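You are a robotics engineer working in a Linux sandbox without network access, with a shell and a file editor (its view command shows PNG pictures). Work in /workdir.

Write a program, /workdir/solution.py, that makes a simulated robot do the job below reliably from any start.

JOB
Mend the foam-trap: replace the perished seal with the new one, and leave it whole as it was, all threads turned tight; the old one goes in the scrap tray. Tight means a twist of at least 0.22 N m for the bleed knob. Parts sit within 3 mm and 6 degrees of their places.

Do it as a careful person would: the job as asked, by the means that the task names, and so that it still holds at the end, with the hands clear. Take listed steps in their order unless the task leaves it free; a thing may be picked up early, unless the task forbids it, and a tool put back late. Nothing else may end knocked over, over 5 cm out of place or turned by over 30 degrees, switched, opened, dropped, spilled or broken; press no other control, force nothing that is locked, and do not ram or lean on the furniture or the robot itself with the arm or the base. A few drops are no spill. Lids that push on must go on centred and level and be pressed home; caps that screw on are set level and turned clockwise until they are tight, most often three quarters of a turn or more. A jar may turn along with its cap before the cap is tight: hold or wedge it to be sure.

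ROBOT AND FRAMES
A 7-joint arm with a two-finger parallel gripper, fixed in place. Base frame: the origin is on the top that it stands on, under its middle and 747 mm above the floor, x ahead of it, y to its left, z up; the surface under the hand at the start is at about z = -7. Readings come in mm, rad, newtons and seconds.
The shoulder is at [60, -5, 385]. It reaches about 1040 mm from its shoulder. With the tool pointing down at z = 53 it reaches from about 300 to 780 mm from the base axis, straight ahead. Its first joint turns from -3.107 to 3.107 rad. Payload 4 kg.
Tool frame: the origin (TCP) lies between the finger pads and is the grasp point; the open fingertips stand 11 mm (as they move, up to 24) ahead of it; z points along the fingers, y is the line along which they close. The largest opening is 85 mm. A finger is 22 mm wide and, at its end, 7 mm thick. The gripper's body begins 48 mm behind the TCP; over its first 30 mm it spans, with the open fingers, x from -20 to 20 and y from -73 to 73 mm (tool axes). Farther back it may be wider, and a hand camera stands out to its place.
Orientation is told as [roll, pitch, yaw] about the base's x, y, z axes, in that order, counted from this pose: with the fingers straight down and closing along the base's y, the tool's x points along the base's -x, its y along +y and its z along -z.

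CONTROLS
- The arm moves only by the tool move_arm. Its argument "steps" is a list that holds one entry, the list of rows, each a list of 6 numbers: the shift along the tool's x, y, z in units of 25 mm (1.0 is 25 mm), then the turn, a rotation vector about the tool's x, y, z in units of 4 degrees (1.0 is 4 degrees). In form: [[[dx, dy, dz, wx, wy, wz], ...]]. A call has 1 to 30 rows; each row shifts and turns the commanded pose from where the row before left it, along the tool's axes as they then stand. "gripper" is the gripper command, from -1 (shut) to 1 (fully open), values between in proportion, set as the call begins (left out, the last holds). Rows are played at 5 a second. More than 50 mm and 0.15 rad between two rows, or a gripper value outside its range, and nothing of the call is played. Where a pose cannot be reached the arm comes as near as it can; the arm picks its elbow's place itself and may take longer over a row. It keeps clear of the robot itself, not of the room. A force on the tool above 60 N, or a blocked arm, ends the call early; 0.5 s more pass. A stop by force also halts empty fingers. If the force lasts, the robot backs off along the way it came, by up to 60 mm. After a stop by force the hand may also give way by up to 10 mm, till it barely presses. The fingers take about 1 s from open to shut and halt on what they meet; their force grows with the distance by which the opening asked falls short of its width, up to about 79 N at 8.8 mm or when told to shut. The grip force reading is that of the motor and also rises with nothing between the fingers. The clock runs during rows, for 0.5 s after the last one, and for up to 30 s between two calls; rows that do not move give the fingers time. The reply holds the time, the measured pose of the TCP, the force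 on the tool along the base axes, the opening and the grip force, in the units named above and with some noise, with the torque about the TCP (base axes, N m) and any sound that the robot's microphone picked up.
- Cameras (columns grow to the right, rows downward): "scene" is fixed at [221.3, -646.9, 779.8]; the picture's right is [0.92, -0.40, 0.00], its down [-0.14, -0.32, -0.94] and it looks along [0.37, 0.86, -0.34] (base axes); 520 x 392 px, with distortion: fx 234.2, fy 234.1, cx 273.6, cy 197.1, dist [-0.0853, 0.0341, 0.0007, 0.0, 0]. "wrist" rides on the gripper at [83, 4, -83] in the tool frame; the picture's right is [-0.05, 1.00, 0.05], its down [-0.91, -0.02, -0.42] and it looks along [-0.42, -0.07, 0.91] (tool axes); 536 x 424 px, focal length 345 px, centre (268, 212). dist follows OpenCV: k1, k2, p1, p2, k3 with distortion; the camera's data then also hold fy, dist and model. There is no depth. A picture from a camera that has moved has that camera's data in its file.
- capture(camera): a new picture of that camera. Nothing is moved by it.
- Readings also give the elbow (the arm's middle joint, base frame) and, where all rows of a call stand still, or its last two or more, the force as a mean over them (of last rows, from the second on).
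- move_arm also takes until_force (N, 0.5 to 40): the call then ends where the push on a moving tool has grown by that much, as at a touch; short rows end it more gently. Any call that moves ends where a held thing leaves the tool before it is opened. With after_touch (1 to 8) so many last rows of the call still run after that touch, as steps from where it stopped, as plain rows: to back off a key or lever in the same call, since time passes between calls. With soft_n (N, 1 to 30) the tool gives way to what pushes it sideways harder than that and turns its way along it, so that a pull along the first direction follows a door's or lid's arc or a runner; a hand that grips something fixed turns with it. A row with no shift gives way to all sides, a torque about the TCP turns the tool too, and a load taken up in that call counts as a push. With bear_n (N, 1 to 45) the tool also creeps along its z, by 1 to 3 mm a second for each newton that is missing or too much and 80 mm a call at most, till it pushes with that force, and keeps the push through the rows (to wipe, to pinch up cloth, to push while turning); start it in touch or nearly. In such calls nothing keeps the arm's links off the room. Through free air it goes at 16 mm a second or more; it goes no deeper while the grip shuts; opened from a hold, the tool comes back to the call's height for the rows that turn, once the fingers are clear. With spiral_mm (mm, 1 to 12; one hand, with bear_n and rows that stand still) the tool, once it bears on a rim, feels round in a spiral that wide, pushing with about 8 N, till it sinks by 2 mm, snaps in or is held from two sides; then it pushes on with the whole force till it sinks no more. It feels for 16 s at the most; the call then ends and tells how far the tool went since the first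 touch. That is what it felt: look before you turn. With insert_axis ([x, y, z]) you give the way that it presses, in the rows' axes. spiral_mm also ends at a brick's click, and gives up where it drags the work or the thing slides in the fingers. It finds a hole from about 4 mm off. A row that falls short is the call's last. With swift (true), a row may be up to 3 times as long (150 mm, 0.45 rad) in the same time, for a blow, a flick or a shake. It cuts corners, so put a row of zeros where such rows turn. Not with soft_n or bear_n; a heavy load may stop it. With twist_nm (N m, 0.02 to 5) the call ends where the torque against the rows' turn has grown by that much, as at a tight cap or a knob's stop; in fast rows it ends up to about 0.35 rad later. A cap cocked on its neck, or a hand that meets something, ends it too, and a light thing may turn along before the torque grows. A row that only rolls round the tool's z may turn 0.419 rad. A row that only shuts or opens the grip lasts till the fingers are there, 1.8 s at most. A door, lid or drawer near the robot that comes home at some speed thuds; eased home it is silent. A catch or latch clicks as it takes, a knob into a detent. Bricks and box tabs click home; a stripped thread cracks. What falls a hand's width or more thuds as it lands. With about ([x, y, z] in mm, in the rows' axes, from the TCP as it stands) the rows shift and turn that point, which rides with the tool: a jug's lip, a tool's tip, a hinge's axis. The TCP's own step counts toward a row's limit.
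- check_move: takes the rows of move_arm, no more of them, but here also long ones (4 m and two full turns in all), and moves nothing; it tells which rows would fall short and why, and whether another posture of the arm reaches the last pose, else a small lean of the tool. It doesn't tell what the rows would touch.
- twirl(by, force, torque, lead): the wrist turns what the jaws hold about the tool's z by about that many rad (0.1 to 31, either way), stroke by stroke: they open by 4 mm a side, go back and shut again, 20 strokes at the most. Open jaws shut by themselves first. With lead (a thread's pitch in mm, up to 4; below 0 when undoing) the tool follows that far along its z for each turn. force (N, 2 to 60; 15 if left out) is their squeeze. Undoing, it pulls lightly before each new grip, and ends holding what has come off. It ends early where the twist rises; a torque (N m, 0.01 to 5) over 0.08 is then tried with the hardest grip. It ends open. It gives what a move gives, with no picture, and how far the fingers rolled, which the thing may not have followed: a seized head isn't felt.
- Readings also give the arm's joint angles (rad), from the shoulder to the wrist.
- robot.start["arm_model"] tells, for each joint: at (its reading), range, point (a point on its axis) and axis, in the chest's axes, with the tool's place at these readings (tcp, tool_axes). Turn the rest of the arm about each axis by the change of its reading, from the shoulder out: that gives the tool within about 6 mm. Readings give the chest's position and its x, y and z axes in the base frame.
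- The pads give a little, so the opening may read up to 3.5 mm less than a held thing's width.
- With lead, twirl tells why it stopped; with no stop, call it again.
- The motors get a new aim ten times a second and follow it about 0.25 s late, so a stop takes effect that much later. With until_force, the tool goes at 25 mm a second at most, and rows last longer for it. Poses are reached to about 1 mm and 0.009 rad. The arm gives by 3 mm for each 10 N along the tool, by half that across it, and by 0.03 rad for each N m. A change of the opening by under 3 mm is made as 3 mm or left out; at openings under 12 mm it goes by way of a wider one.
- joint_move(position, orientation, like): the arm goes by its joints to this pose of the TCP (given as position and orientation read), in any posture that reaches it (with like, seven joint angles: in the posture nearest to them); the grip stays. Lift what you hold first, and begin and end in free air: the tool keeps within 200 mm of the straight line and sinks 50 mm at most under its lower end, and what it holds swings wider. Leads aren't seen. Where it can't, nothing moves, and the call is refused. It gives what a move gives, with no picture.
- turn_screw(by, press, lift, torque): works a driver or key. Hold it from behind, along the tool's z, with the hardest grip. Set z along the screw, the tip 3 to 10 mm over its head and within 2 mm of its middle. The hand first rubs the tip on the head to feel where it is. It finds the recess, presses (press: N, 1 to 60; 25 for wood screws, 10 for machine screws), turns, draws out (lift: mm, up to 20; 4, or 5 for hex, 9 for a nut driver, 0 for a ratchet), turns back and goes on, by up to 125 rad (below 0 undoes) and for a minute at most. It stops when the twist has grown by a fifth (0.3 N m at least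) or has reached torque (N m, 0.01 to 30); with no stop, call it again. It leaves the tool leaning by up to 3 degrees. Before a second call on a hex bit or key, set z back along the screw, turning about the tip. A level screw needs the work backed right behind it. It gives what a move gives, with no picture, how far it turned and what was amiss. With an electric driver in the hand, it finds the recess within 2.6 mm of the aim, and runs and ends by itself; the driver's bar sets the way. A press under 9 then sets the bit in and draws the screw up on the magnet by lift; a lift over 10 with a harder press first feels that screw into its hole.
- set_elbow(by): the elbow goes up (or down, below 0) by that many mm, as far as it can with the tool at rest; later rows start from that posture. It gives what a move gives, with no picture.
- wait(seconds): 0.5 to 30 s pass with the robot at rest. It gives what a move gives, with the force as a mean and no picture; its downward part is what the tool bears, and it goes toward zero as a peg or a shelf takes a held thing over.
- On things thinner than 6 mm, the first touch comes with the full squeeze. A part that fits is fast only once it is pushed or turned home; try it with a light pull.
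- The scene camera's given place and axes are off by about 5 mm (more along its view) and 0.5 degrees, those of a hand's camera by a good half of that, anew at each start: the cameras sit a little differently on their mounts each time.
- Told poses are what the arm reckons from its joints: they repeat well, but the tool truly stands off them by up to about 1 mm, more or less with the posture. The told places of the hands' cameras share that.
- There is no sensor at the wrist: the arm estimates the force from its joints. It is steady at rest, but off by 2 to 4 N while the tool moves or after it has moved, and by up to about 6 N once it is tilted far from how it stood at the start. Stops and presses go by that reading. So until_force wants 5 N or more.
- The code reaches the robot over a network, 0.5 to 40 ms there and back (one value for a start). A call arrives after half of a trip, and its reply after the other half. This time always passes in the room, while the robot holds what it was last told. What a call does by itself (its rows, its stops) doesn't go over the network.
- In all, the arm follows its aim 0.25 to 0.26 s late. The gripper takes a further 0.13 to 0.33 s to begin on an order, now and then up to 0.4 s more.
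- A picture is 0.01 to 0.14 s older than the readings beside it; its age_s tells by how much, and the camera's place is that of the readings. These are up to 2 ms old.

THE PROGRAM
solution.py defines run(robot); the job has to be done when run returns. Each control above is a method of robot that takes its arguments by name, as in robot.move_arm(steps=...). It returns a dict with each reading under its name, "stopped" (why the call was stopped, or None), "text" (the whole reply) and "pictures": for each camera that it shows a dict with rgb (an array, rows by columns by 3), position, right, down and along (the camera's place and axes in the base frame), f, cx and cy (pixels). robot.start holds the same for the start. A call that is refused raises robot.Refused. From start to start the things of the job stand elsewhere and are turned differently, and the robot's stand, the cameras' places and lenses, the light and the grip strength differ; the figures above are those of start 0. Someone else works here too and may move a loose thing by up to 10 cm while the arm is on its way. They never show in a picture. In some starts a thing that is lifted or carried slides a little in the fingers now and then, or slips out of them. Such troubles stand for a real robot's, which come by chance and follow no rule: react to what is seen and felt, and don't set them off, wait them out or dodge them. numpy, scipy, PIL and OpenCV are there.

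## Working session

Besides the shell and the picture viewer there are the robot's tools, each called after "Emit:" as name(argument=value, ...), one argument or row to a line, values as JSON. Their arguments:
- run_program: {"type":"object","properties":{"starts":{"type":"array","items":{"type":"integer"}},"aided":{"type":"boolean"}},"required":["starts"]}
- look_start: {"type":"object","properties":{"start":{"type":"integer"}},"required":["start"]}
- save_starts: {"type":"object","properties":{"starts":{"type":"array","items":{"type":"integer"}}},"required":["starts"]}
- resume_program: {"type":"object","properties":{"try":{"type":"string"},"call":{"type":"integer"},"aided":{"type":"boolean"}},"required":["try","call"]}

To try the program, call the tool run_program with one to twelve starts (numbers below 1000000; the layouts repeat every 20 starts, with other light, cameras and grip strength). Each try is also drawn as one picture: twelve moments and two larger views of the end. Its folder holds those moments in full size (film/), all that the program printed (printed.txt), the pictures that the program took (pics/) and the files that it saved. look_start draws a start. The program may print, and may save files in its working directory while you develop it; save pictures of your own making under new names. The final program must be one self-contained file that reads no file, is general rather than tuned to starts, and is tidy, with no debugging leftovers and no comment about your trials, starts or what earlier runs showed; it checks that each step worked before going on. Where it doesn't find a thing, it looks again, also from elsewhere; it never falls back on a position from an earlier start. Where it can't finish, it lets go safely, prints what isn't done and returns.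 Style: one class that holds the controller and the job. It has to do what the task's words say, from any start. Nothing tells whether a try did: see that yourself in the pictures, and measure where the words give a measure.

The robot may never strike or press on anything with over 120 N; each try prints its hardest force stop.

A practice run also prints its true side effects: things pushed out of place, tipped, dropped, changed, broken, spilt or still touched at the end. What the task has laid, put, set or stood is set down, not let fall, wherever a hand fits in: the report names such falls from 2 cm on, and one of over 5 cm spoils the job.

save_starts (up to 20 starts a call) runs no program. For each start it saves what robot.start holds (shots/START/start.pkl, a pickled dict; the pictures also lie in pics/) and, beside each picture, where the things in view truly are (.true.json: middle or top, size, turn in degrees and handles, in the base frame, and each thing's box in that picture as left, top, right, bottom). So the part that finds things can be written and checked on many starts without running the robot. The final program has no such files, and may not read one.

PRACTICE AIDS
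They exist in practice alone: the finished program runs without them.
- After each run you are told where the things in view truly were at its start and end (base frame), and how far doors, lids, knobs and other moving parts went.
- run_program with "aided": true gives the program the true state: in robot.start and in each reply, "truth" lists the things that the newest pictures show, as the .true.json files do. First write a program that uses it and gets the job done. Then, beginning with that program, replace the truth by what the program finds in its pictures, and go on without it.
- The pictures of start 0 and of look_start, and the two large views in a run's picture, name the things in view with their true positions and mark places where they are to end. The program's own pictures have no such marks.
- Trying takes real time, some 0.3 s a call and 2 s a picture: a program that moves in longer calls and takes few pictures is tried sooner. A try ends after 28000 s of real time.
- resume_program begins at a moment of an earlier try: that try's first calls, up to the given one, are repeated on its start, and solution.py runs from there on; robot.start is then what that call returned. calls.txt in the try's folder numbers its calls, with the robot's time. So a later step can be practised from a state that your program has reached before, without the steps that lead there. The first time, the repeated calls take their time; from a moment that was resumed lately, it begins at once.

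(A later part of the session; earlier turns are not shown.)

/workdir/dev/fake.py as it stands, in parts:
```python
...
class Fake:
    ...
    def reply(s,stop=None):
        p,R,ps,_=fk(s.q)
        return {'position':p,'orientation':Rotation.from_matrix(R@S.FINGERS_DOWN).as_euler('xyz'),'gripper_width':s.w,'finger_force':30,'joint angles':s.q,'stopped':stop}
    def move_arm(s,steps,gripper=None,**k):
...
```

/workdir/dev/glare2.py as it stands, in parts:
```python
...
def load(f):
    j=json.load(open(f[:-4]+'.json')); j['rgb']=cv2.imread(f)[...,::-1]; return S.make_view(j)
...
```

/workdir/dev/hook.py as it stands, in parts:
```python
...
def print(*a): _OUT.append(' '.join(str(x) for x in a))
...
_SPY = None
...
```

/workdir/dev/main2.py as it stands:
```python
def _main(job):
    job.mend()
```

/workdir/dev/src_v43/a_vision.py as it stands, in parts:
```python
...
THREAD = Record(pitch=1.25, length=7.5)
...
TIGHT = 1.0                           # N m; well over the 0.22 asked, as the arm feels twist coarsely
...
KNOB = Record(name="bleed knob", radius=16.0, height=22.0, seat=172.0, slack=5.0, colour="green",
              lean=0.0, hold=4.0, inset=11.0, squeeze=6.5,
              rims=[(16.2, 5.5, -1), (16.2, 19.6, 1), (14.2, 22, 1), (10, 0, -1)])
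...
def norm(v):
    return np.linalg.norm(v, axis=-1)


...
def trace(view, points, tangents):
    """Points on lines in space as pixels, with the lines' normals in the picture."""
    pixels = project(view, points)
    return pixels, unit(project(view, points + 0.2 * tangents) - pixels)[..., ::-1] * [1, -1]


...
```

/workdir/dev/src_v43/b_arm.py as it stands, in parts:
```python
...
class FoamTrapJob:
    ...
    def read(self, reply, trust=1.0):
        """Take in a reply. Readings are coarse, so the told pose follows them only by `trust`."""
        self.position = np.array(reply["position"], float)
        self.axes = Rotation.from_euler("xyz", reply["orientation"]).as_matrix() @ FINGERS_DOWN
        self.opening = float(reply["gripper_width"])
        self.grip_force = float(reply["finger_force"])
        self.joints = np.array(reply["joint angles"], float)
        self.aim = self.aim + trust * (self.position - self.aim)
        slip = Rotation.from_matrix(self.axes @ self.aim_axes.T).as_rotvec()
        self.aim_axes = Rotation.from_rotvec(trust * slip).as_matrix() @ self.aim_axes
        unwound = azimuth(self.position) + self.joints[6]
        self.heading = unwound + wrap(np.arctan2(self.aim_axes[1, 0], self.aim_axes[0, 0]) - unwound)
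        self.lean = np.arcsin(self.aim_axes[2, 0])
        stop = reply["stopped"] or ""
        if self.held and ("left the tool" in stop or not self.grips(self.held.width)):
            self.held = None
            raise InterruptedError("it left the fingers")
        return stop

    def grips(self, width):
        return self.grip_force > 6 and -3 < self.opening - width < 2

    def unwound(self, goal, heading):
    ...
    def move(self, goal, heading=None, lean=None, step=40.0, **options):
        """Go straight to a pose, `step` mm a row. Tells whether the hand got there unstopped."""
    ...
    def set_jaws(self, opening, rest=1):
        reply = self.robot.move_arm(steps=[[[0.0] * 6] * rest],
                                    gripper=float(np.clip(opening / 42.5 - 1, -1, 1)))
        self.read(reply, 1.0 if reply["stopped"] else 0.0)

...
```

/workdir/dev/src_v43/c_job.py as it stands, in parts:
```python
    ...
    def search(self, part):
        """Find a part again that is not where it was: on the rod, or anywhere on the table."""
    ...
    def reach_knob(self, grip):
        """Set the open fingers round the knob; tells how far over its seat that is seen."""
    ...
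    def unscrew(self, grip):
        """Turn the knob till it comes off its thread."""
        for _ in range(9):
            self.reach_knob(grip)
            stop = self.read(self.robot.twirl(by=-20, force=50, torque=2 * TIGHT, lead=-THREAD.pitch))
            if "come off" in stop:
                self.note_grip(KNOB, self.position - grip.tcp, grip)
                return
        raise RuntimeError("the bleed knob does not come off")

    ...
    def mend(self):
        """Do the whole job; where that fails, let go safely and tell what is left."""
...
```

View /workdir/dev/t2.png

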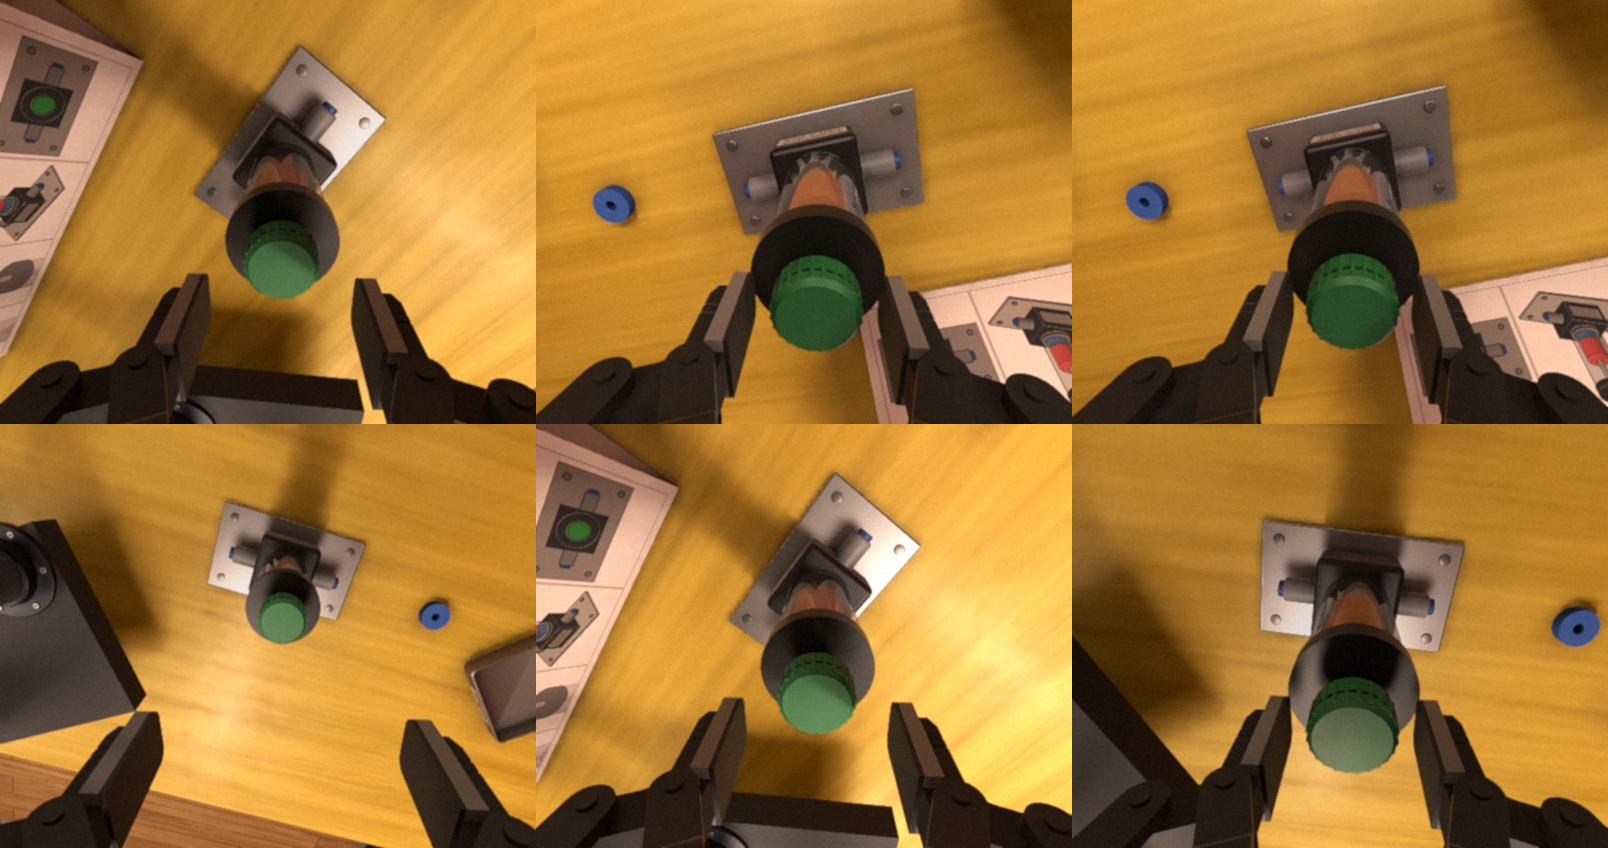

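```bash
cd /workdir && cat > solution.py <<'E'
def show(tag, r):
    print(tag, r["t"], r["position"], r["orientation"], r["wrist_force"], r["moment"], r["gripper_width"], r["finger_force"], r.get("fingers rolled"), r["stopped"])
def run(robot):
    print(robot.start["text"])
    if robot.start["gripper_width"] < 40:
        for _ in range(3):
            show("still", robot.move_arm(steps=[[[0,0,0,0,0,0]]]))
        return
    show("shut", robot.move_arm(steps=[[[0,0,0,0,0,0]]], gripper=25.5/42.5-1))
    show("pull", robot.move_arm(steps=[[[0,0,-0.06,0,0,0]]*5], until_force=10))
    show("pull", robot.move_arm(steps=[[[0,0,-0.06,0,0,0]]*5], until_force=10))
E
```

```text
(no output)
```

Emit:
resume_program(
  try="043_start2012",
  call=51,
)

```text
start 2012: the program ran to its end; ended at 237 s after 3 calls; force stops 0; side effects: fob knob is still touched; picture: runs/046_start2012/film.png
truly, at the start (base frame, mm): seal middle [144.0, 574.0, 2.0], turned -63.0 degrees; float middle [31.0, 414.0, 87.0], turned 57.0 degrees; sight tube middle [31.0, 414.0, 101.0], turned 57.0 degrees; top plate middle [31.0, 414.0, 159.0], turned 57.0 degrees; bleed knob middle [31.0, 414.0, 180.0], turned 160.0 degrees; perished seal middle [31.0, 414.0, 60.0], turned 57.0 degrees; scrap tray top [277.0, 664.0, 0.0], turned 12.0 degrees; leaflet middle [-287.0, 356.0, 128.0], turned 60.0 degrees
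truly, at the end (base frame, mm): seal middle [144.0, 574.0, 2.0], turned -63.0 degrees; float middle [31.0, 414.0, 87.0], turned 57.0 degrees; sight tube middle [31.0, 414.0, 101.0], turned 57.0 degrees; top plate middle [31.0, 414.0, 159.0], turned 57.0 degrees; bleed knob middle [31.0, 414.0, 213.0], turned 100.0 degrees; perished seal middle [31.0, 414.0, 60.0], turned 57.0 degrees; scrap tray top [277.0, 664.0, 0.0], turned 12.0 degrees; leaflet middle [-287.0, 356.0, 128.0], turned 60.0 degrees; scrap tray middle [277.0, 664.0, 8.0], turned 12.0 degrees
t: 235.2
position: [30.5, 414.2, 231.3]
orientation: [0.002, -0.005, 2.341]
wrist_force: [0.3, -0.4, -0.7]
moment: [0.09, -0.06, -0.09]
gripper_width: 32.0
finger_force: 94.7
joint angles: [0.88, 0.925, -1.34, 1.85, 0.972, 1.216, 2.939]
elbow: [280.0, 249.1, 643.0]
joints allow a turn about the tool's z of: [5.76, -0.349]
chest position: [0.1, 0.0, 384.8]
chest axes: [[1.0, 0.0, 0.0], [0.0, 1.0, 0.0], [0.0, 0.0, 1.0]]
still 235.9 [30.4, 414.2, 230.9] [0.002, -0.005, 2.341] [0.3, -0.4, -0.7] [0.07, -0.05, -0.09] 32.0 94.7 None None
still 236.6 [30.4, 414.2, 230.9] [0.002, -0.005, 2.341] [0.3, -0.4, -0.8] [0.07, -0.05, -0.09] 32.0 94.5 None None
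still 237.4 [30.4, 414.2, 231.0] [0.002, -0.005, 2.341] [0.3, -0.4, -0.8] [0.07, -0.06, -0.07] 32.0 94.7 None None
```

Emit:
resume_program(
  try="043_start2012",
  call=59,
)

```text
start 2012: the program ran to its end; ended at 253 s after 3 calls; force stops 0; side effects: fob knob is still touched; picture: runs/047_start2012/film.png
truly, at the start (base frame, mm): seal middle [144.0, 574.0, 2.0], turned -63.0 degrees; float middle [31.0, 414.0, 87.0], turned 57.0 degrees; sight tube middle [31.0, 414.0, 101.0], turned 57.0 degrees; top plate middle [31.0, 414.0, 159.0], turned 57.0 degrees; bleed knob middle [31.0, 414.0, 180.0], turned 160.0 degrees; perished seal middle [31.0, 414.0, 60.0], turned 57.0 degrees; scrap tray top [277.0, 664.0, 0.0], turned 12.0 degrees; leaflet middle [-287.0, 356.0, 128.0], turned 60.0 degrees
truly, at the end (base frame, mm): seal middle [144.0, 574.0, 2.0], turned -63.0 degrees; float middle [31.0, 414.0, 87.0], turned 57.0 degrees; sight tube middle [31.0, 414.0, 101.0], turned 57.0 degrees; top plate middle [31.0, 414.0, 159.0], turned 57.0 degrees; bleed knob middle [31.0, 414.0, 194.0], turned 100.0 degrees; perished seal middle [31.0, 414.0, 60.0], turned 57.0 degrees; scrap tray top [277.0, 664.0, 0.0], turned 12.0 degrees; leaflet middle [-287.0, 356.0, 128.0], turned 60.0 degrees; scrap tray middle [277.0, 664.0, 8.0], turned 12.0 degrees
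t: 248.4
position: [31.4, 413.9, 202.9]
orientation: [-0.004, 0.0, -1.497]
wrist_force: [-0.8, -0.4, 0.3]
moment: [0.15, -0.13, 0.15]
gripper_width: 54.5
finger_force: 0.0
joint angles: [1.302, 0.576, -0.475, 1.894, 0.367, 0.757, -0.339]
elbow: [126.0, 217.1, 739.0]
joints allow a turn about the tool's z of: [2.094, -4.189]
chest position: [0.1, 0.0, 384.8]
chest axes: [[1.0, 0.0, 0.0], [0.0, 1.0, 0.0], [0.0, 0.0, 1.0]]
shut 250.5 [30.4, 413.9, 203.2] [-0.005, 0.0, -1.497] [-0.2, -0.4, 0.2] [0.12, -0.02, 0.12] 31.5 60.9 None None
pull 251.9 [30.7, 413.4, 203.7] [-0.005, 0.0, -1.497] [0.5, 0.2, -1.2] [0.15, -0.09, 0.09] 31.5 60.7 None stopped in row 4: the force on the tool changed by as much as was asked; the commanded pose now lies on the row's line, as far along as the tool got
pull 253.4 [31.0, 414.1, 210.8] [-0.005, 0.0, -1.497] [0.0, 0.1, -1.7] [0.04, -0.12, -0.11] 31.5 60.6 None None
```

Emit:
resume_program(
  try="043_start2012",
  call=52,
)

```text
start 2012: the program ran to its end; ended at 242 s after 3 calls; force stops 0; side effects: none; picture: runs/048_start2012/film.png
truly, at the start (base frame, mm): seal middle [144.0, 574.0, 2.0], turned -63.0 degrees; float middle [31.0, 414.0, 87.0], turned 57.0 degrees; sight tube middle [31.0, 414.0, 101.0], turned 57.0 degrees; top plate middle [31.0, 414.0, 159.0], turned 57.0 degrees; bleed knob middle [31.0, 414.0, 180.0], turned 160.0 degrees; perished seal middle [31.0, 414.0, 60.0], turned 57.0 degrees; scrap tray top [277.0, 664.0, 0.0], turned 12.0 degrees; leaflet middle [-287.0, 356.0, 128.0], turned 60.0 degrees
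truly, at the end (base frame, mm): seal middle [144.0, 574.0, 2.0], turned -63.0 degrees; float middle [31.0, 414.0, 87.0], turned 57.0 degrees; sight tube middle [31.0, 414.0, 101.0], turned 57.0 degrees; top plate middle [31.0, 414.0, 159.0], turned 57.0 degrees; bleed knob middle [31.0, 414.0, 186.0], turned 100.0 degrees; perished seal middle [31.0, 414.0, 60.0], turned 57.0 degrees; scrap tray top [277.0, 664.0, 0.0], turned 12.0 degrees; leaflet middle [-287.0, 356.0, 128.0], turned 60.0 degrees; scrap tray middle [277.0, 664.0, 8.0], turned 12.0 degrees
t: 236.7
position: [30.3, 414.3, 231.2]
orientation: [0.002, -0.005, 2.341]
wrist_force: [0.3, -0.4, -0.6]
mean force: [0.3, -0.42, -0.58]
moment: [0.06, -0.08, -0.08]
gripper_width: 84.8
finger_force: 0.0
joint angles: [0.88, 0.925, -1.34, 1.85, 0.972, 1.216, 2.939]
elbow: [279.9, 249.1, 643.1]
joints allow a turn about the tool's z of: [5.76, -0.349]
chest position: [0.1, 0.0, 384.8]
chest axes: [[1.0, 0.0, 0.0], [0.0, 1.0, 0.0], [0.0, 0.0, 1.0]]
shut 238.4 [30.2, 414.3, 231.1] [0.002, -0.005, 2.341] [0.3, -0.4, -0.6] [0.06, -0.07, -0.1] 26.0 0.0 None None
pull 240.0 [30.6, 413.9, 238.7] [0.002, -0.005, 2.341] [0.2, -0.5, -1.9] [0.19, -0.07, -0.19] 26.0 0.1 None None
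pull 241.5 [30.5, 413.9, 246.0] [0.002, -0.005, 2.341] [-0.5, -0.5, -1.8] [0.1, -0.21, -0.11] 26.0 0.1 None None
```

```bash
cd /workdir && grep -l "left the fingers" runs/*/printed.txt | tr '\n' ' '; echo; python - <<'E'
import glob,json,numpy as np
for p in sorted(glob.glob('runs/*/printed.txt')):
    t=open(p).read()
    run=p[:-12]
    if 'left the fingers' not in t or int(run[5:8])<27: continue
    calls=[l.split() for l in open(run+'/calls.txt')]
    caps=[int(c[0]) for c in calls if c[-1]=='capture']
    fs=sorted(f for f in glob.glob(run+'/pics/*.png') if not f.split('/')[-1].startswith('000'))
    P=np.array([json.load(open(f[:-4]+'.json'))['position'] for f in fs])
    if len(P)!=len(caps): print(run,'mismatch',len(P),len(caps)); continue
    ks=[k for k in range(17,len(P)-1) if min(np.linalg.norm(P[k+1]-P[j]) for j in range(9,13))<3 and P[k+1,2]>400 and 380<P[k,2]<420]
    print(run,[l for l in t.splitlines() if 'left' in l],[caps[k] for k in ks])
    for k in ks: print('   ',[' '.join(c) for c in calls[caps[k]-7:caps[k]]])
E
```

```text
runs/012_start24/printed.txt runs/018_start47/printed.txt runs/018_start51/printed.txt runs/021_start0/printed.txt runs/021_start1/printed.txt runs/021_start2/printed.txt runs/021_start3/printed.txt runs/021_start5/printed.txt runs/021_start6/printed.txt runs/021_start7/printed.txt runs/021_start8/printed.txt runs/022_start10/printed.txt runs/022_start12/printed.txt runs/022_start14/printed.txt runs/022_start18/printed.txt runs/022_start9/printed.txt runs/023_start31/printed.txt runs/025_start0/printed.txt runs/025_start3/printed.txt runs/025_start6/printed.txt runs/025_start8/printed.txt runs/027_start102/printed.txt runs/028_start114/printed.txt runs/028_start119/printed.txt runs/028_start120/printed.txt runs/033_start131/printed.txt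 runs/040_start132/printed.txt runs/040_start392/printed.txt runs/041_start472/printed.txt runs/042_start1016/printed.txt runs/042_start1025/printed.txt runs/043_start2012/printed.txt 
runs/027_start102 ['The float: it left the fingers; trying again.', 'The top plate: it left the fingers; trying again.'] [146, 207]
    ['140 455.2 s move_arm', '141 456.7 s move_arm', '142 458.2 s move_arm', '143 460.5 s move_arm', '144 467.0 s move_arm', '145 469.9 s move_arm', '146 469.9 s capture']
    ['201 561.6 s move_arm', '202 563.6 s move_arm', '203 564.9 s move_arm', '204 566.0 s move_arm', '205 567.9 s move_arm', '206 570.2 s move_arm', '207 570.2 s capture']
runs/028_start114 ['The top plate: it left the fingers; trying again.', 'The top plate: it left the fingers; trying again.'] [72, 99]
    ['66 304.1 s move_arm', '67 305.1 s move_arm', '68 306.8 s move_arm', '69 307.9 s move_arm', '70 310.6 s move_arm', '71 313.7 s move_arm', '72 313.7 s capture']
    ['93 355.4 s move_arm', '94 356.1 s move_arm', '95 357.2 s move_arm', '96 358.3 s move_arm', '97 360.2 s move_arm', '98 362.6 s move_arm', '99 362.6 s capture']
runs/028_start119 ['The top plate: it left the fingers; trying again.'] [68]
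    ['62 315.5 s move_arm', '63 316.6 s move_arm', '64 318.4 s move_arm', '65 319.5 s move_arm', '66 321.4 s move_arm', '67 324.5 s move_arm', '68 324.5 s capture']
runs/028_start120 ['The bleed knob: it left the fingers; trying again.'] [224, 282]
    ['218 575.2 s move_arm', '219 577.0 s move_arm', '220 578.1 s move_arm', '221 579.6 s move_arm', '222 581.6 s move_arm', '223 583.7 s move_arm', '224 583.7 s capture']
    ['276 696.2 s move_arm', '277 697.7 s move_arm', '278 697.7 s capture', '279 699.8 s move_arm', '280 701.9 s move_arm', '281 708.0 s move_arm', '282 708.0 s capture']
runs/033_start131 ['The perished seal: it left the fingers; trying again.'] []
runs/040_start132 ['The new seal: it left the fingers; trying again.'] [128]
    ['122 400.9 s move_arm', '123 402.6 s move_arm', '124 403.5 s move_arm', '125 405.0 s move_arm', '126 407.2 s move_arm', '127 413.1 s move_arm', '128 413.1 s capture']
runs/040_start392 ['The sight tube: it left the fingers; trying again.'] []
runs/041_start472 ['The top plate: it left the fingers; trying again.'] [185]
    ['179 464.8 s move_arm', '180 465.9 s move_arm', '181 467.5 s move_arm', '182 468.8 s move_arm', '183 470.3 s move_arm', '184 473.0 s move_arm', '185 473.0 s capture']
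runs/042_start1016 ['The float: it left the fingers; trying again.'] [145]
    ['139 400.7 s move_arm', '140 402.3 s move_arm', '141 404.1 s move_arm', '142 405.5 s move_arm', '143 412.0 s move_arm', '144 414.3 s move_arm', '145 414.3 s capture']
runs/042_start1025 ['The top plate: it left the fingers; trying again.'] [77]
    ['71 270.1 s move_arm', '72 270.9 s move_arm', '73 272.9 s move_arm', '74 274.2 s move_arm', '75 276.2 s move_arm', '76 278.9 s move_arm', '77 278.9 s capture']
runs/043_start2012 ['The bleed knob: it left the fingers; trying again.'] []
```

```bash
cd /workdir && cat > solution.py <<'E'
def show(tag, r):
    print(tag, r["t"], r["position"], r["gripper_width"], r["finger_force"], r["stopped"])
def run(robot):
    show("start", robot.start)
    show("still", robot.wait(seconds=0.5))
E
```

```text
(no output)
```

Emit:
resume_program(
  try="028_start114",
  call=68,
)

```text
start 114: the program ran to its end; ended at 308 s after 1 calls; force stops 0; side effects: none; picture: runs/049_start114/film.png
truly, at the start (base frame, mm): seal middle [594.0, 129.0, 3.0], turned 1.0 degrees; float middle [426.0, 190.0, 88.0], turned -8.0 degrees; sight tube middle [426.0, 190.0, 102.0], turned -8.0 degrees; top plate middle [426.0, 190.0, 160.0], turned -8.0 degrees; bleed knob middle [426.0, 190.0, 182.0], turned -9.0 degrees; perished seal middle [426.0, 190.0, 61.0], turned -8.0 degrees; scrap tray top [756.0, 115.0, 1.0], turned -13.0 degrees
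truly, at the end (base frame, mm): seal middle [594.0, 129.0, 3.0], turned 1.0 degrees; float middle [426.0, 190.0, 88.0], turned -8.0 degrees; sight tube middle [426.0, 190.0, 102.0], turned -8.0 degrees; top plate middle [494.0, 252.0, 6.0], turned 1.0 degrees; bleed knob middle [517.0, 32.0, 8.0], turned -131.0 degrees; scrap tray top [756.0, 115.0, 1.0], turned -13.0 degrees; scrap tray middle [756.0, 115.0, 10.0], turned -13.0 degrees; line powder tin middle [865.0, 440.0, 63.0], turned -23.0 degrees; leaflet middle [126.0, 445.0, 130.0], turned -5.0 degrees
start 306.8 [516.1, 337.2, 68.2] 49.2 0.0 stopped in row 6: the held thing left the tool; the commanded pose is now the measured one
still 307.8 [515.7, 336.9, 67.8] 49.2 0.2 None
```

Emit:
resume_program(
  try="028_start119",
  call=64,
)

```text
start 119: the program ran to its end; ended at 319 s after 1 calls; force stops 0; side effects: none; picture: runs/050_start119/film.png
truly, at the start (base frame, mm): seal middle [562.0, 9.0, 4.0], turned 43.0 degrees; float middle [584.0, 176.0, 89.0], turned -134.0 degrees; sight tube middle [584.0, 176.0, 103.0], turned -134.0 degrees; top plate middle [584.0, 176.0, 161.0], turned -134.0 degrees; bleed knob middle [584.0, 176.0, 181.0], turned -134.0 degrees; perished seal middle [584.0, 176.0, 62.0], turned -134.0 degrees; scrap tray top [410.0, 89.0, 2.0], turned -139.0 degrees
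truly, at the end (base frame, mm): seal middle [562.0, 9.0, 4.0], turned 43.0 degrees; float middle [584.0, 176.0, 89.0], turned -134.0 degrees; sight tube middle [584.0, 176.0, 103.0], turned -134.0 degrees; top plate middle [670.0, 37.0, 7.0], turned -144.0 degrees; bleed knob middle [545.0, 347.0, 9.0], turned 83.0 degrees; perished seal middle [584.0, 176.0, 62.0], turned -134.0 degrees; scrap tray top [410.0, 89.0, 2.0], turned -139.0 degrees; scrap tray middle [410.0, 89.0, 11.0], turned -139.0 degrees; leaflet middle [1004.0, 214.0, 131.0], turned -135.0 degrees; line powder tin middle [503.0, -364.0, 64.0], turned -123.0 degrees
start 318.4 [674.0, 25.5, 65.1] 50.0 0.2 stopped in row 5: the held thing left the tool; the commanded pose is now the measured one
still 319.4 [673.9, 25.6, 65.1] 50.0 0.0 None
```

Emit:
resume_program(
  try="042_start1025",
  call=73,
)

```text
start 1025: the program ran to its end; ended at 274 s after 1 calls; force stops 0; side effects: none; picture: runs/051_start1025/film.png
truly, at the start (base frame, mm): seal middle [501.0, 141.0, -4.0], turned -147.0 degrees; float middle [331.0, 197.0, 81.0], turned -7.0 degrees; sight tube middle [331.0, 197.0, 95.0], turned -7.0 degrees; top plate middle [331.0, 197.0, 153.0], turned -7.0 degrees; bleed knob middle [331.0, 197.0, 175.0], turned 66.0 degrees; perished seal middle [331.0, 197.0, 54.0], turned -7.0 degrees; scrap tray top [622.0, 243.0, -6.0], turned 18.0 degrees; leaflet middle [168.0, 443.0, 123.0], turned -7.0 degrees
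truly, at the end (base frame, mm): seal middle [501.0, 141.0, -4.0], turned -147.0 degrees; float middle [331.0, 197.0, 81.0], turned -7.0 degrees; sight tube middle [331.0, 197.0, 95.0], turned -7.0 degrees; top plate middle [499.0, 347.0, -1.0], turned 9.0 degrees; bleed knob middle [511.0, 6.0, 1.0], turned 131.0 degrees; scrap tray top [622.0, 243.0, -6.0], turned 18.0 degrees; scrap tray middle [622.0, 243.0, 3.0], turned 18.0 degrees; line powder tin middle [799.0, 477.0, 56.0], turned -37.0 degrees; leaflet middle [168.0, 443.0, 123.0], turned -7.0 degrees
start 272.9 [531.5, 358.6, 75.1] 50.1 0.0 stopped in row 7: the held thing left the tool; the commanded pose is now the measured one
still 273.9 [531.4, 358.6, 75.0] 50.1 0.0 None
```

Emit:
resume_program(
  try="042_start1016",
  call=141,
)

```text
start 1016: the program ran to its end; ended at 405 s after 1 calls; force stops 0; side effects: none; picture: runs/052_start1016/film.png
truly, at the start (base frame, mm): seal middle [623.0, 261.0, 5.0], turned -161.0 degrees; float middle [374.0, 166.0, 90.0], turned 13.0 degrees; sight tube middle [374.0, 166.0, 104.0], turned 13.0 degrees; top plate middle [374.0, 166.0, 162.0], turned 13.0 degrees; bleed knob middle [374.0, 166.0, 184.0], turned -136.0 degrees; scrap tray top [710.0, 167.0, 3.0], turned -2.0 degrees
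truly, at the end (base frame, mm): seal middle [374.0, 167.0, 63.0], turned -172.0 degrees; float middle [360.0, -33.0, 17.0], turned -65.0 degrees; sight tube middle [354.0, 345.0, 54.0], turned 35.0 degrees; top plate middle [522.0, 87.0, 8.0], turned -6.0 degrees; bleed knob middle [464.0, 316.0, 10.0], turned -41.0 degrees; perished seal middle [709.0, 169.0, 9.0], turned 55.0 degrees; scrap tray top [711.0, 168.0, 3.0], turned -2.0 degrees; scrap tray middle [711.0, 168.0, 11.0], turned -2.0 degrees
start 404.1 [444.6, 69.1, 168.5] 85.3 0.0 None
still 405.1 [444.6, 69.1, 168.5] 85.3 0.1 None
```

```bash
cd /workdir && cat > solution.py <<'E'
def show(tag, r):
    print(tag, r["t"], r["position"], r["orientation"], r["wrist_force"], r["moment"], r["gripper_width"], r["finger_force"], r.get("fingers rolled"), r["stopped"])
def run(robot):
    show("in", robot.twirl(by=2, force=30, torque=1.0, lead=1.25))
    show("out", robot.twirl(by=-20, force=50, torque=2.0, lead=-1.25))
    show("pull", robot.move_arm(steps=[[[0,0,-0.06,0,0,0]]*8], until_force=10))
E
```

```text
(no output)
```

Emit:
resume_program(
  try="043_start2012",
  call=59,
)

```text
start 2012: the program ran to its end; ended at 282 s after 3 calls; force stops 0; side effects: fob knob is still touched; picture: runs/053_start2012/film.png
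truly, at the start (base frame, mm): seal middle [144.0, 574.0, 2.0], turned -63.0 degrees; float middle [31.0, 414.0, 87.0], turned 57.0 degrees; sight tube middle [31.0, 414.0, 101.0], turned 57.0 degrees; top plate middle [31.0, 414.0, 159.0], turned 57.0 degrees; bleed knob middle [31.0, 414.0, 180.0], turned 160.0 degrees; perished seal middle [31.0, 414.0, 60.0], turned 57.0 degrees; scrap tray top [277.0, 664.0, 0.0], turned 12.0 degrees; leaflet middle [-287.0, 356.0, 128.0], turned 60.0 degrees
truly, at the end (base frame, mm): seal middle [144.0, 574.0, 2.0], turned -63.0 degrees; float middle [31.0, 414.0, 87.0], turned 57.0 degrees; sight tube middle [31.0, 414.0, 101.0], turned 57.0 degrees; top plate middle [31.0, 414.0, 159.0], turned 57.0 degrees; bleed knob middle [31.0, 413.0, 203.0], turned -106.0 degrees; perished seal middle [31.0, 414.0, 60.0], turned 57.0 degrees; scrap tray top [277.0, 664.0, 0.0], turned 12.0 degrees; leaflet middle [-287.0, 356.0, 128.0], turned 60.0 degrees; scrap tray middle [277.0, 664.0, 8.0], turned 12.0 degrees
in 267.6 [30.4, 413.7, 203.2] [-0.002, 0.002, -2.454] [-1.4, -1.5, 0.4] [0.34, -0.28, -0.1] 47.2 0.0 2.007 None
out 279.7 [30.8, 413.1, 208.5] [0.003, -0.007, 2.262] [-0.4, 0.2, -0.3] [0.07, -0.06, -0.14] 31.5 94.9 -4.712 it has come off its thread and is still held
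pull 281.8 [30.8, 413.2, 220.7] [0.003, -0.007, 2.262] [0.6, -0.9, -1.7] [0.16, 0.0, -0.27] 31.5 94.5 None None
```

```bash
cd /workdir && ls runs/*/trace.txt | tail -5; cat dev/build.sh; ls src dev | head -120; sed -n 1,200p src/main2.py 2>/dev/null
```

```text
runs/041_start172/trace.txt
runs/041_start221/trace.txt
runs/041_start298/trace.txt
runs/041_start472/trace.txt
runs/041_start512/trace.txt
cd /workdir; cat src/a_vision.py src/b_arm.py src/c_job.py dev/hook.py dev/${1:-main2}.py > solution.py; python -c "import solution"; python -m pyflakes solution.py 2>/dev/null | grep -v redefin
true
dev:
base.py
build.sh
cam.py
chk.py
chk2.py
curve.py
ed.py
elb.py
exp1.py
f2.py
f3.py
fake.py
final_v27.py
final_v33.py
final_v42.py
final_v43.py
glare.pkl
glare.py
glare2.py
hook.py
ik.py
m_scene0.png
m_scene1.png
m_wrist0.png
m_wrist1.png
main1.py
main2.py
main3.py
main4.py
main5.py
main6.py
main7.py
main8.py
marg.py
mast.py
mont.py
moved.py
moves.py
probe.py
prof.py
qs.py
rec.py
res.sh
show.py
snap.py
src_v15
src_v18
src_v24
src_v27
src_v42
src_v43
sum.py
t.png
t1.py
t10.py
t11.py
t12.py
t13.py
t14.py
t15.py
t16.py
t17.py
t18.py
t19.py
t2.png
t2.py
t20.py
t21.py
t22.py
t23.py
t3.png
t3.py
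t4.py
t5.py
t6.py
t7.py
t8.py
t9.py
tile.py
tr.sh
util.py

src:
a_vision.py
b_arm.py
c_job.py
```

```bash
cd /workdir && cat dev/hook.py dev/main2.py; sed -n 100,112p runs/041_start472/trace.txt | cut -c1-260; wc -l dev/main*.py; cat dev/main6.py | head -60
```

```text
# ---- development logging ----
import pickle as _pk, time as _time, builtins as _b
_OUT = []
def print(*a): _OUT.append(' '.join(str(x) for x in a))
np.set_printoptions(precision=2, suppress=True, linewidth=200)
class _Spy:
    def __init__(s, robot):
        s.r = robot; s.start = {'arm_model': None, **robot.start}; s.Refused = robot.Refused; s.last = robot.start; s.log = []; s.truth = {}; s.n = 0; s.job = None; s.ctx = []
        s.tr(robot.start)
    def tr(s, r):
        for t in r.get('truth', []):
            if 'centre' in t or t['name'] not in s.truth or 'top' in s.truth[t['name']]: s.truth[t['name']] = t
    def __getattr__(s, name):
        def call(**k):
            s.n += 1
            r = getattr(s.r, name)(**k)
            if name == 'capture':
                s.tr(r); j = s.job
                p = dict(r['pictures'][k['camera']]); p['rgb'] = cv2.imencode('.png', np.asarray(p['rgb'], np.uint8))[1]
                s.log.append(dict(n=s.n, cam=k['camera'], pic=p, truth=dict(s.truth), ctx=list(s.ctx), position=j.position, axes=j.axes, opening=j.opening, aim=j.aim,
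                                  shift=j.camera_shift, turn=j.camera_turn, wood=j.wood, trap=j.trap, held=j.held and j.held.part.name))
            elif 'position' in r:
                s.last = r
                skip = ('stopped','text','t','position','orientation','wrist_force','moment','gripper_width','finger_force','joint angles','elbow','chest position','chest axes','truth','pictures','mean force')
                ex = {a: b for a, b in r.items() if a not in skip and not a.startswith('joints allow') and not a.startswith('stopped in')}
                print('    #%d' % s.n, name, r['t'], r['position'], 'F', r['wrist_force'], 'Mz', r['moment'][2], 'w', r['gripper_width'], r['finger_force'], 'q', r['joint angles'], ('STOP ' + r['stopped'][:110]) if r['stopped'] else '', ('EX ' + str(ex)) if ex else '')
            return r
        return call
def _fmt(x):
    if isinstance(x, Record):
        if hasattr(x, 'rims'): return x.name
        if hasattr(x, 'edges'): return 'view'
        return '{' + ' '.join('%s=%s' % (k, _fmt(v)) for k, v in vars(x).items() if k not in ('axes', 'ray')) + '}'
    if isinstance(x, (list, tuple)): return '(' + ','.join(_fmt(y) for y in x) + ')'
    if isinstance(x, np.ndarray) and x.size > 9: return 'arr'
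    if isinstance(x, (float, np.floating)): return '%.2f' % x
    if callable(x): return ''
    return str(x)
_SPY = None
_SNAP = {}
def _restore(job, blob):
    import zlib, base64
    d = _pk.loads(zlib.decompress(base64.b64decode(blob))); P = {p.name: p for p in (KNOB, PLATE, TUBE, FLOAT, NEW_SEAL, OLD_SEAL)}
    d['room'] = d['room'].astype(float); d['stack'] = [P[p.name] for p in d['stack']]
    for t in list(d['loose'].values()) + ([d['held']] if d['held'] else []): t.part = P[t.part.name]
    for t in d['loose'].values():
        if not hasattr(t, 'place'): t.place, t.fallen = t.foot, False
    if d['held'] and not hasattr(d['held'], 'width'): d['held'].width = 2 * d['held'].part.radius
    for k in ('aim', 'aim_axes', 'position', 'axes', 'opening', 'heading', 'lean', 'joints', 'grip_force'): d.pop(k, None)
    vars(job).update(d)
def _true(a):
    for x in a:
        if isinstance(x, Record) and hasattr(x, 'rims'):
            t = _SPY.truth.get(x.name.replace('new ', ''))
            if t: return ' TRUE %s tilt %s' % (np.array(t['centre']) - [0, 0, x.height / 2], t['tilt'])
    return ''
def _intool(j):
    t = _SPY.truth.get(j.held.part.name.replace('new ', ''))
    return 'TOOL %s' % ((np.array(t['centre']) - j.position) @ j.axes) if t else ''
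def _traced(f, name):
    def g(*a, **k):
        args = [x for x in a if not isinstance(x, FoamTrapJob)]
        _SPY.ctx.append(name + ':' + ','.join(x.name for x in args if isinstance(x, Record) and hasattr(x, 'rims')))
        try: r = f(*a, **k)
        finally: _SPY.ctx.pop()
        if name in ('survey', 'transfer', 'pick_up', 'take_off', 'unscrew'): _SNAP[_SPY.n] = _pk.dumps({k: (v.astype(np.uint8 if v.max() < 256 else np.uint16) if k == 'room' else v) for k, v in vars(a[0]).items() if k not in ('robot', 'first_views') and not callable(v)})
        if name in ('inspect_grip', 'note_grip'): print('  ' * len(_SPY.ctx) + '@ HELD', _fmt(a[0].held), 'lean %.1f' % np.degrees(np.arctan2(a[0].held.up[0], -a[0].held.up[2])), 'base', a[0].position + a[0].axes @ a[0].held.foot, _true([a[0].held.part]), _intool(a[0]))
        if not (_SPY.ctx and (_SPY.ctx[-1].startswith(('find_part', 'sight_plate')) or name == 'likeliest' and _SPY.ctx[-1].startswith('inspect'))): print('  ' * len(_SPY.ctx) + '@%d' % _SPY.n, name, _fmt([x for x in args if not isinstance(x, (list, np.ndarray))]), '->', _fmt(r), _true(args))
        return r
    return g
for _n in ('likeliest', 'fit_part', 'find_tray', 'find_part', 'sight_plate'):
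    globals()[_n] = _traced(globals()[_n], _n)
for _n, _f in list(vars(FoamTrapJob).items()):
    if callable(_f) and _n not in ('__init__', 'read', 'move', 'set_jaws', 'look', 'gaps', 'strain', 'route', 'held_foot', 'room_at', 'grips', 'carry_pose', 'held_height', 'travel', 'balls', 'look_down', 'unwound', 'sweep', 'awkwardness', 'off_tray', 'look_from', 'look_around', 'free_spots'):
        setattr(FoamTrapJob, _n, _traced(_f, _n))
def run(robot):
    global _SPY
    _SPY = _Spy(robot); job = _SPY.job = FoamTrapJob(_SPY); t0 = _time.time()
    try:
        _main(job)
    except Exception:
        import traceback; print('CRASH', traceback.format_exc())
    finally:
        _pk.dump(_SNAP, open('snap.pkl', 'wb'))
        _pk.dump(_SPY.log, open('log.pkl', 'wb'))
        open('trace.txt', 'w').write('\n'.join(_OUT) + '\n')
        _b.print('\n'.join(l for l in _OUT if not l.lstrip().startswith(('#', '@')))[-100:])
        _b.print('END %.0f s %d MB' % (_time.time() - t0, __import__('resource').getrusage(0).ru_maxrss / 1000))
def _main(job):
    job.mend()
      @66 lift_clear () -> True 
    @66 take_off (top plate) -> None  TRUE [ 31. 414. 150.] tilt 0
      @66 best_heading (45) -> (0.00,1.62) 
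    #67 move_arm 261.1 [30.6, 451.4, 215.2] F [-0.5, -1.1, -2.0] Mz 0.13 w 55.1 16.9 q [1.382, 0.599, -0.374, 1.758, 0.279, 0.838, -0.243]  
    #68 move_arm 263.0 [31.4, 593.2, 62.9] F [-0.8, -1.3, -0.7] Mz 0.06 w 55.1 17.5 q [1.478, 1.087, -0.281, 1.265, 0.344, 0.838, -0.23]  
    #69 move_arm 267.8 [31.1, 593.4, 18.8] F [-0.5, -1.5, 1.2] Mz 0.15 w 55.1 17.3 q [1.489, 1.164, -0.264, 1.251, 0.356, 0.771, -0.239] STOP stopped in row 21: the force on the tool changed by as much as was asked; the commanded pose now lies on the r 
    #70 move_arm 269.1 [31.1, 593.4, 18.7] F [-0.7, -1.3, 0.9] Mz 0.15 w 78.8 0.0 q [1.489, 1.164, -0.264, 1.251, 0.356, 0.771, -0.239]  
    #71 move_arm 270.2 [31.1, 592.4, 55.2] F [-0.3, -0.5, -0.2] Mz 0.16 w 78.8 0.1 q [1.48, 1.1, -0.278, 1.267, 0.344, 0.824, -0.232]  
        @71 let_go () -> None 
            @72 find_part (top plate,0.00) -> {part=top plate place=[ 31.31 593.96  -4.37] axis=[0. 0. 1.] fallen=False merit=1.34 score=0.52 handicap=0.00}  TRUE [ 31. 594.  -4.] tilt 0
          @72 spot (top plate,8,0.66) -> True  TRUE [ 31. 594.  -4.] tilt 0
        @72 spot_again ({part=top plate place=[ 30.74 593.76  -4.63] fallen=False}) -> True 
      @72 set_down (top plate) -> None  TRUE [ 31. 594.  -4.] tilt 0
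   6 dev/main1.py
   2 dev/main2.py
  14 dev/main3.py
  24 dev/main4.py
  25 dev/main5.py
  11 dev/main6.py
   6 dev/main7.py
  13 dev/main8.py
 101 total
def _main(job):
    rng = np.random.default_rng(int(abs(job.position).sum() * 1000))
    note = job.note_grip
    def ng(part, place, grip):
        note(part, place, grip)
        if rng.uniform() < 0.55:
            d, x = rng.uniform(0.3, 0.8) * (part.height - part.hold), rng.uniform(-3, 3)
            job.held.foot = job.held.foot + d * job.held.up + x * np.cross(job.held.up, [0, 1, 0])
            print('FAKE', part.name, _SPY.n, '%.1f %.1f' % (d, x))
    job.note_grip = ng
    job.mend()
```

```bash
cd /workdir && python - <<'E'
import glob,re,collections,numpy as np
H=collections.defaultdict(list); dips=[]
for p in sorted(glob.glob('runs/*/trace.txt')):
    if int(p[5:8])<12: continue
    part=None; seq=[]
    for l in open(p):
        m=re.search(r'@ HELD \{part=(.*?) width=([\d.]+)',l)
        if m: part,w=m[1],float(m[2]); continue
        m=re.search(r'#(\d+) (\w+) .* w ([\d.]+) ([\d.-]+) q.*?\] (.*)',l)
        if m and part:
            d,f=float(m[3])-w,float(m[4])
            if f>6 and -3<d<2: H[part].append((d,f))
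            else:
                if d<8: dips.append((p[5:-10],m[1],part,round(d,1),f,m[5][:55]))
                part=None
for k,v in H.items():
    v=np.array(v); print(k,len(v),'d',np.percentile(v[:,0],[0,1,50,99,100]).round(1),'f',np.percentile(v[:,1],[0,1,50,100]))
for d in dips: print(d)
E
```

```text
bleed knob 1629 d [-1.2 -0.8 -0.4  0.1  0.4] f [16.5 17.2 49.1 97.9]
top plate 901 d [-1.3 -1.3 -0.5  0.2  0.2] f [16.9 18.3 37.8 85.8]
sight tube 881 d [-1.1 -1.1 -0.5 -0.1  0.3] f [18.9 19.3 42.2 85. ]
float 1039 d [-0.9 -0.9 -0.3  0.1  0.2] f [18.5 19.  41.4 85. ]
perished seal 452 d [-2.1 -2.1 -0.8  1.1  1.1] f [15.4   15.851 30.5   55.6  ]
new seal 941 d [-2.5 -2.5 -1.4  0.   0.1] f [14.7 15.3 25.2 58.4]
('021_start5', '201', 'sight tube', -6.6, 0.0, 'STOP stopped in row 4: the held thing left the tool; th')
('022_start10', '290', 'float', -7.2, 0.0, 'STOP stopped in row 7: the held thing left the tool; th')
('023_start31', '92', 'float', -6.0, 0.2, 'STOP stopped in row 5: the held thing left the tool; th')
('023_start33', '94', 'float', -7.2, 0.1, 'STOP stopped in row 8: the held thing left the tool; th')
('023_start33', '120', 'float', -6.7, 0.1, 'STOP stopped in row 15: the held thing left the tool; t')
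('025_start19', '271', 'sight tube', -0.3, 1.7, ' ')
('025_start4', '89', 'sight tube', -7.3, 0.1, 'STOP stopped in row 2: the held thing left the tool; th')
('025_start7', '119', 'sight tube', -6.9, 0.2, 'STOP stopped in row 4: the held thing left the tool; th')
('026_start10', '244', 'top plate', -6.1, 0.0, 'STOP stopped in row 5: the held thing left the tool; th')
('026_start18', '126', 'float', -6.9, 0.1, 'STOP stopped in row 1: the held thing left the tool; th')
('040_start132', '124', 'new seal', -1.2, 0.2, ' ')
('040_start392', '79', 'sight tube', -6.5, 0.0, 'STOP stopped in row 7: the held thing left the tool; th')
('041_start472', '181', 'top plate', -6.7, 0.1, 'STOP stopped in row 5: the held thing left the tool; th')
```

```bash
cd /workdir && python - <<'E'
def edit(p,pairs):
    s=open(p).read()
    for o,n in pairs:
        assert s.count(o)==1,o
        s=s.replace(o,n)
    open(p,'w').write(s)
edit('src/b_arm.py',[
('''        stop = reply["stopped"] or ""
        if self.held and ("left the tool" in stop or not self.grips(self.held.width)):
            self.held = None
            raise InterruptedError("it left the fingers")
        return stop

    def grips(self, width):
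        return self.grip_force > 6 and -3 < self.opening - width < 2
''','''        if self.held and not self.grips(self.held.width):
            self.held = None
            raise InterruptedError("it left the fingers")
        return reply["stopped"] or ""

    def grips(self, width):
        """Whether a thing that wide keeps the fingers apart; a dip in their force alone is no loss."""
        return (-3 if self.grip_force > 6 else -2) < self.opening - width < 2
''')])
edit('src/c_job.py',[
('''        """Turn the knob till it comes off its thread."""
        for _ in range(9):
            self.reach_knob(grip)
            stop = self.read(self.robot.twirl(by=-20, force=50, torque=2 * TIGHT, lead=-THREAD.pitch))
''','''        """Turn the knob till it comes off its thread. One that has only settled on the thread's
        end binds there, so it is first turned in a little."""
        stop = ""
        for bout in range(9):
            if self.reach_knob(grip) > THREAD.length / 2 and (stop or bout == 0):
                self.read(self.robot.twirl(by=2, force=30, torque=TIGHT, lead=THREAD.pitch))
            stop = self.read(self.robot.twirl(by=-20, force=50, torque=2 * TIGHT, lead=-THREAD.pitch))
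''')])
E
cat > dev/main9.py <<'E'
def _main(job):
    rng = np.random.default_rng(int(abs(job.position).sum() * 1000))
    left = {'lift_clear': 1, 'inspect_grip': 1}
    def wrap_(name):
        f = getattr(job, name)
        def g(*a):
            r = f(*a)
            if job.held and job.held.part is KNOB and left[name]:
                left[name] -= 1
                print('FAKE drop', name, _SPY.n)
                job.move(job.aim + np.append(rng.uniform(-1, 1, 2), 0))
                job.set_jaws(40)
            return r
        setattr(job, name, g)
    for n in left: wrap_(n)
    job.mend()
E
sh dev/build.sh main9
```

```text
(no output)
```

Emit:
run_program(
  starts=[2012,3,6,17],
  aided=true,
)

```text
start 2012: the program ran to its end; ended at 969 s after 337 calls; force stops 0; side effects: none; picture: runs/054_start2012/film.png
truly, at the start (base frame, mm): seal middle [144.0, 574.0, 2.0], turned -63.0 degrees; float middle [31.0, 414.0, 87.0], turned 57.0 degrees; sight tube middle [31.0, 414.0, 101.0], turned 57.0 degrees; top plate middle [31.0, 414.0, 159.0], turned 57.0 degrees; bleed knob middle [31.0, 414.0, 180.0], turned 160.0 degrees; perished seal middle [31.0, 414.0, 60.0], turned 57.0 degrees; scrap tray top [277.0, 664.0, 0.0], turned 12.0 degrees; leaflet middle [-287.0, 356.0, 128.0], turned 60.0 degrees
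truly, at the end (base frame, mm): seal middle [31.0, 414.0, 60.0], turned 165.0 degrees; float middle [30.0, 414.0, 87.0], turned 57.0 degrees; sight tube middle [31.0, 414.0, 101.0], turned 57.0 degrees; top plate middle [31.0, 414.0, 159.0], turned 57.0 degrees; bleed knob middle [31.0, 414.0, 179.0], turned 140.0 degrees; perished seal middle [276.0, 665.0, 6.0], turned -51.0 degrees; scrap tray top [277.0, 664.0, 0.0], turned 12.0 degrees; leaflet middle [-287.0, 356.0, 128.0], turned 60.0 degrees
KE drop inspect_grip 232
The bleed knob: it left the fingers; trying again.
The foam-trap is mended.
END 1073 s 274 MB

start 3: the program ran to its end; ended at 924 s after 346 calls; force stops 0; side effects: none; picture: runs/054_start3/film.png
truly, at the start (base frame, mm): seal middle [546.0, 102.0, 3.0], turned -111.0 degrees; float middle [440.0, 267.0, 88.0], turned 12.0 degrees; sight tube middle [440.0, 267.0, 102.0], turned 12.0 degrees; top plate middle [440.0, 267.0, 160.0], turned 12.0 degrees; bleed knob middle [440.0, 267.0, 182.0], turned -144.0 degrees; perished seal middle [440.0, 267.0, 61.0], turned 12.0 degrees; scrap tray top [689.0, 307.0, 1.0], turned 171.0 degrees
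truly, at the end (base frame, mm): seal middle [440.0, 267.0, 61.0], turned -87.0 degrees; float middle [440.0, 268.0, 88.0], turned 50.0 degrees; sight tube middle [440.0, 267.0, 102.0], turned 12.0 degrees; top plate middle [441.0, 267.0, 160.0], turned 11.0 degrees; bleed knob middle [440.0, 267.0, 180.0], turned -92.0 degrees; perished seal middle [687.0, 309.0, 7.0], turned 61.0 degrees; scrap tray top [689.0, 307.0, 1.0], turned 171.0 degrees
KE drop inspect_grip 255
The bleed knob: it left the fingers; trying again.
The foam-trap is mended.
END 1027 s 270 MB

start 6: the program ran to its end; ended at 783 s after 262 calls; force stops 0; side effects: none; picture: runs/054_start6/film.png
truly, at the start (base frame, mm): seal middle [265.0, -503.0, 6.0], turned -172.0 degrees; float middle [194.0, -307.0, 91.0], turned -89.0 degrees; sight tube middle [194.0, -307.0, 105.0], turned -89.0 degrees; top plate middle [194.0, -307.0, 163.0], turned -89.0 degrees; bleed knob middle [194.0, -307.0, 184.0], turned 38.0 degrees; perished seal middle [194.0, -307.0, 64.0], turned -89.0 degrees; scrap tray top [151.0, -544.0, 4.0], turned 81.0 degrees; scrap tray middle [151.0, -544.0, 12.0], turned 81.0 degrees
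truly, at the end (base frame, mm): seal middle [194.0, -308.0, 64.0], turned -172.0 degrees; float middle [195.0, -309.0, 91.0], turned -89.0 degrees; sight tube middle [194.0, -308.0, 105.0], turned -90.0 degrees; top plate middle [194.0, -308.0, 163.0], turned -90.0 degrees; bleed knob middle [194.0, -307.0, 183.0], turned -12.0 degrees; scrap tray middle [152.0, -544.0, 12.0], turned 81.0 degrees
KE drop inspect_grip 223
The bleed knob: it left the fingers; trying again.
The foam-trap is mended.
END 912 s 234 MB

start 17: the program ran to its end; ended at 856 s after 280 calls; force stops 0; side effects: none; picture: runs/054_start17/film.png
truly, at the start (base frame, mm): seal middle [582.0, 299.0, -4.0], turned -172.0 degrees; float middle [429.0, 200.0, 81.0], turned 6.0 degrees; sight tube middle [429.0, 200.0, 95.0], turned 6.0 degrees; top plate middle [429.0, 200.0, 153.0], turned 6.0 degrees; bleed knob middle [429.0, 200.0, 173.0], turned 6.0 degrees; perished seal middle [429.0, 200.0, 54.0], turned 6.0 degrees; scrap tray top [701.0, 164.0, -6.0], turned -29.0 degrees
truly, at the end (base frame, mm): seal middle [429.0, 200.0, 54.0], turned 167.0 degrees; float middle [429.0, 199.0, 81.0], turned 7.0 degrees; sight tube middle [428.0, 199.0, 95.0], turned 6.0 degrees; top plate middle [429.0, 199.0, 153.0], turned 7.0 degrees; bleed knob middle [429.0, 200.0, 173.0], turned 34.0 degrees; perished seal middle [702.0, 165.0, 0.0], turned 35.0 degrees; scrap tray top [703.0, 164.0, -6.0], turned -29.0 degrees
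KE drop inspect_grip 228
The bleed knob: it left the fingers; trying again.
The foam-trap is mended.
END 993 s 266 MB
```

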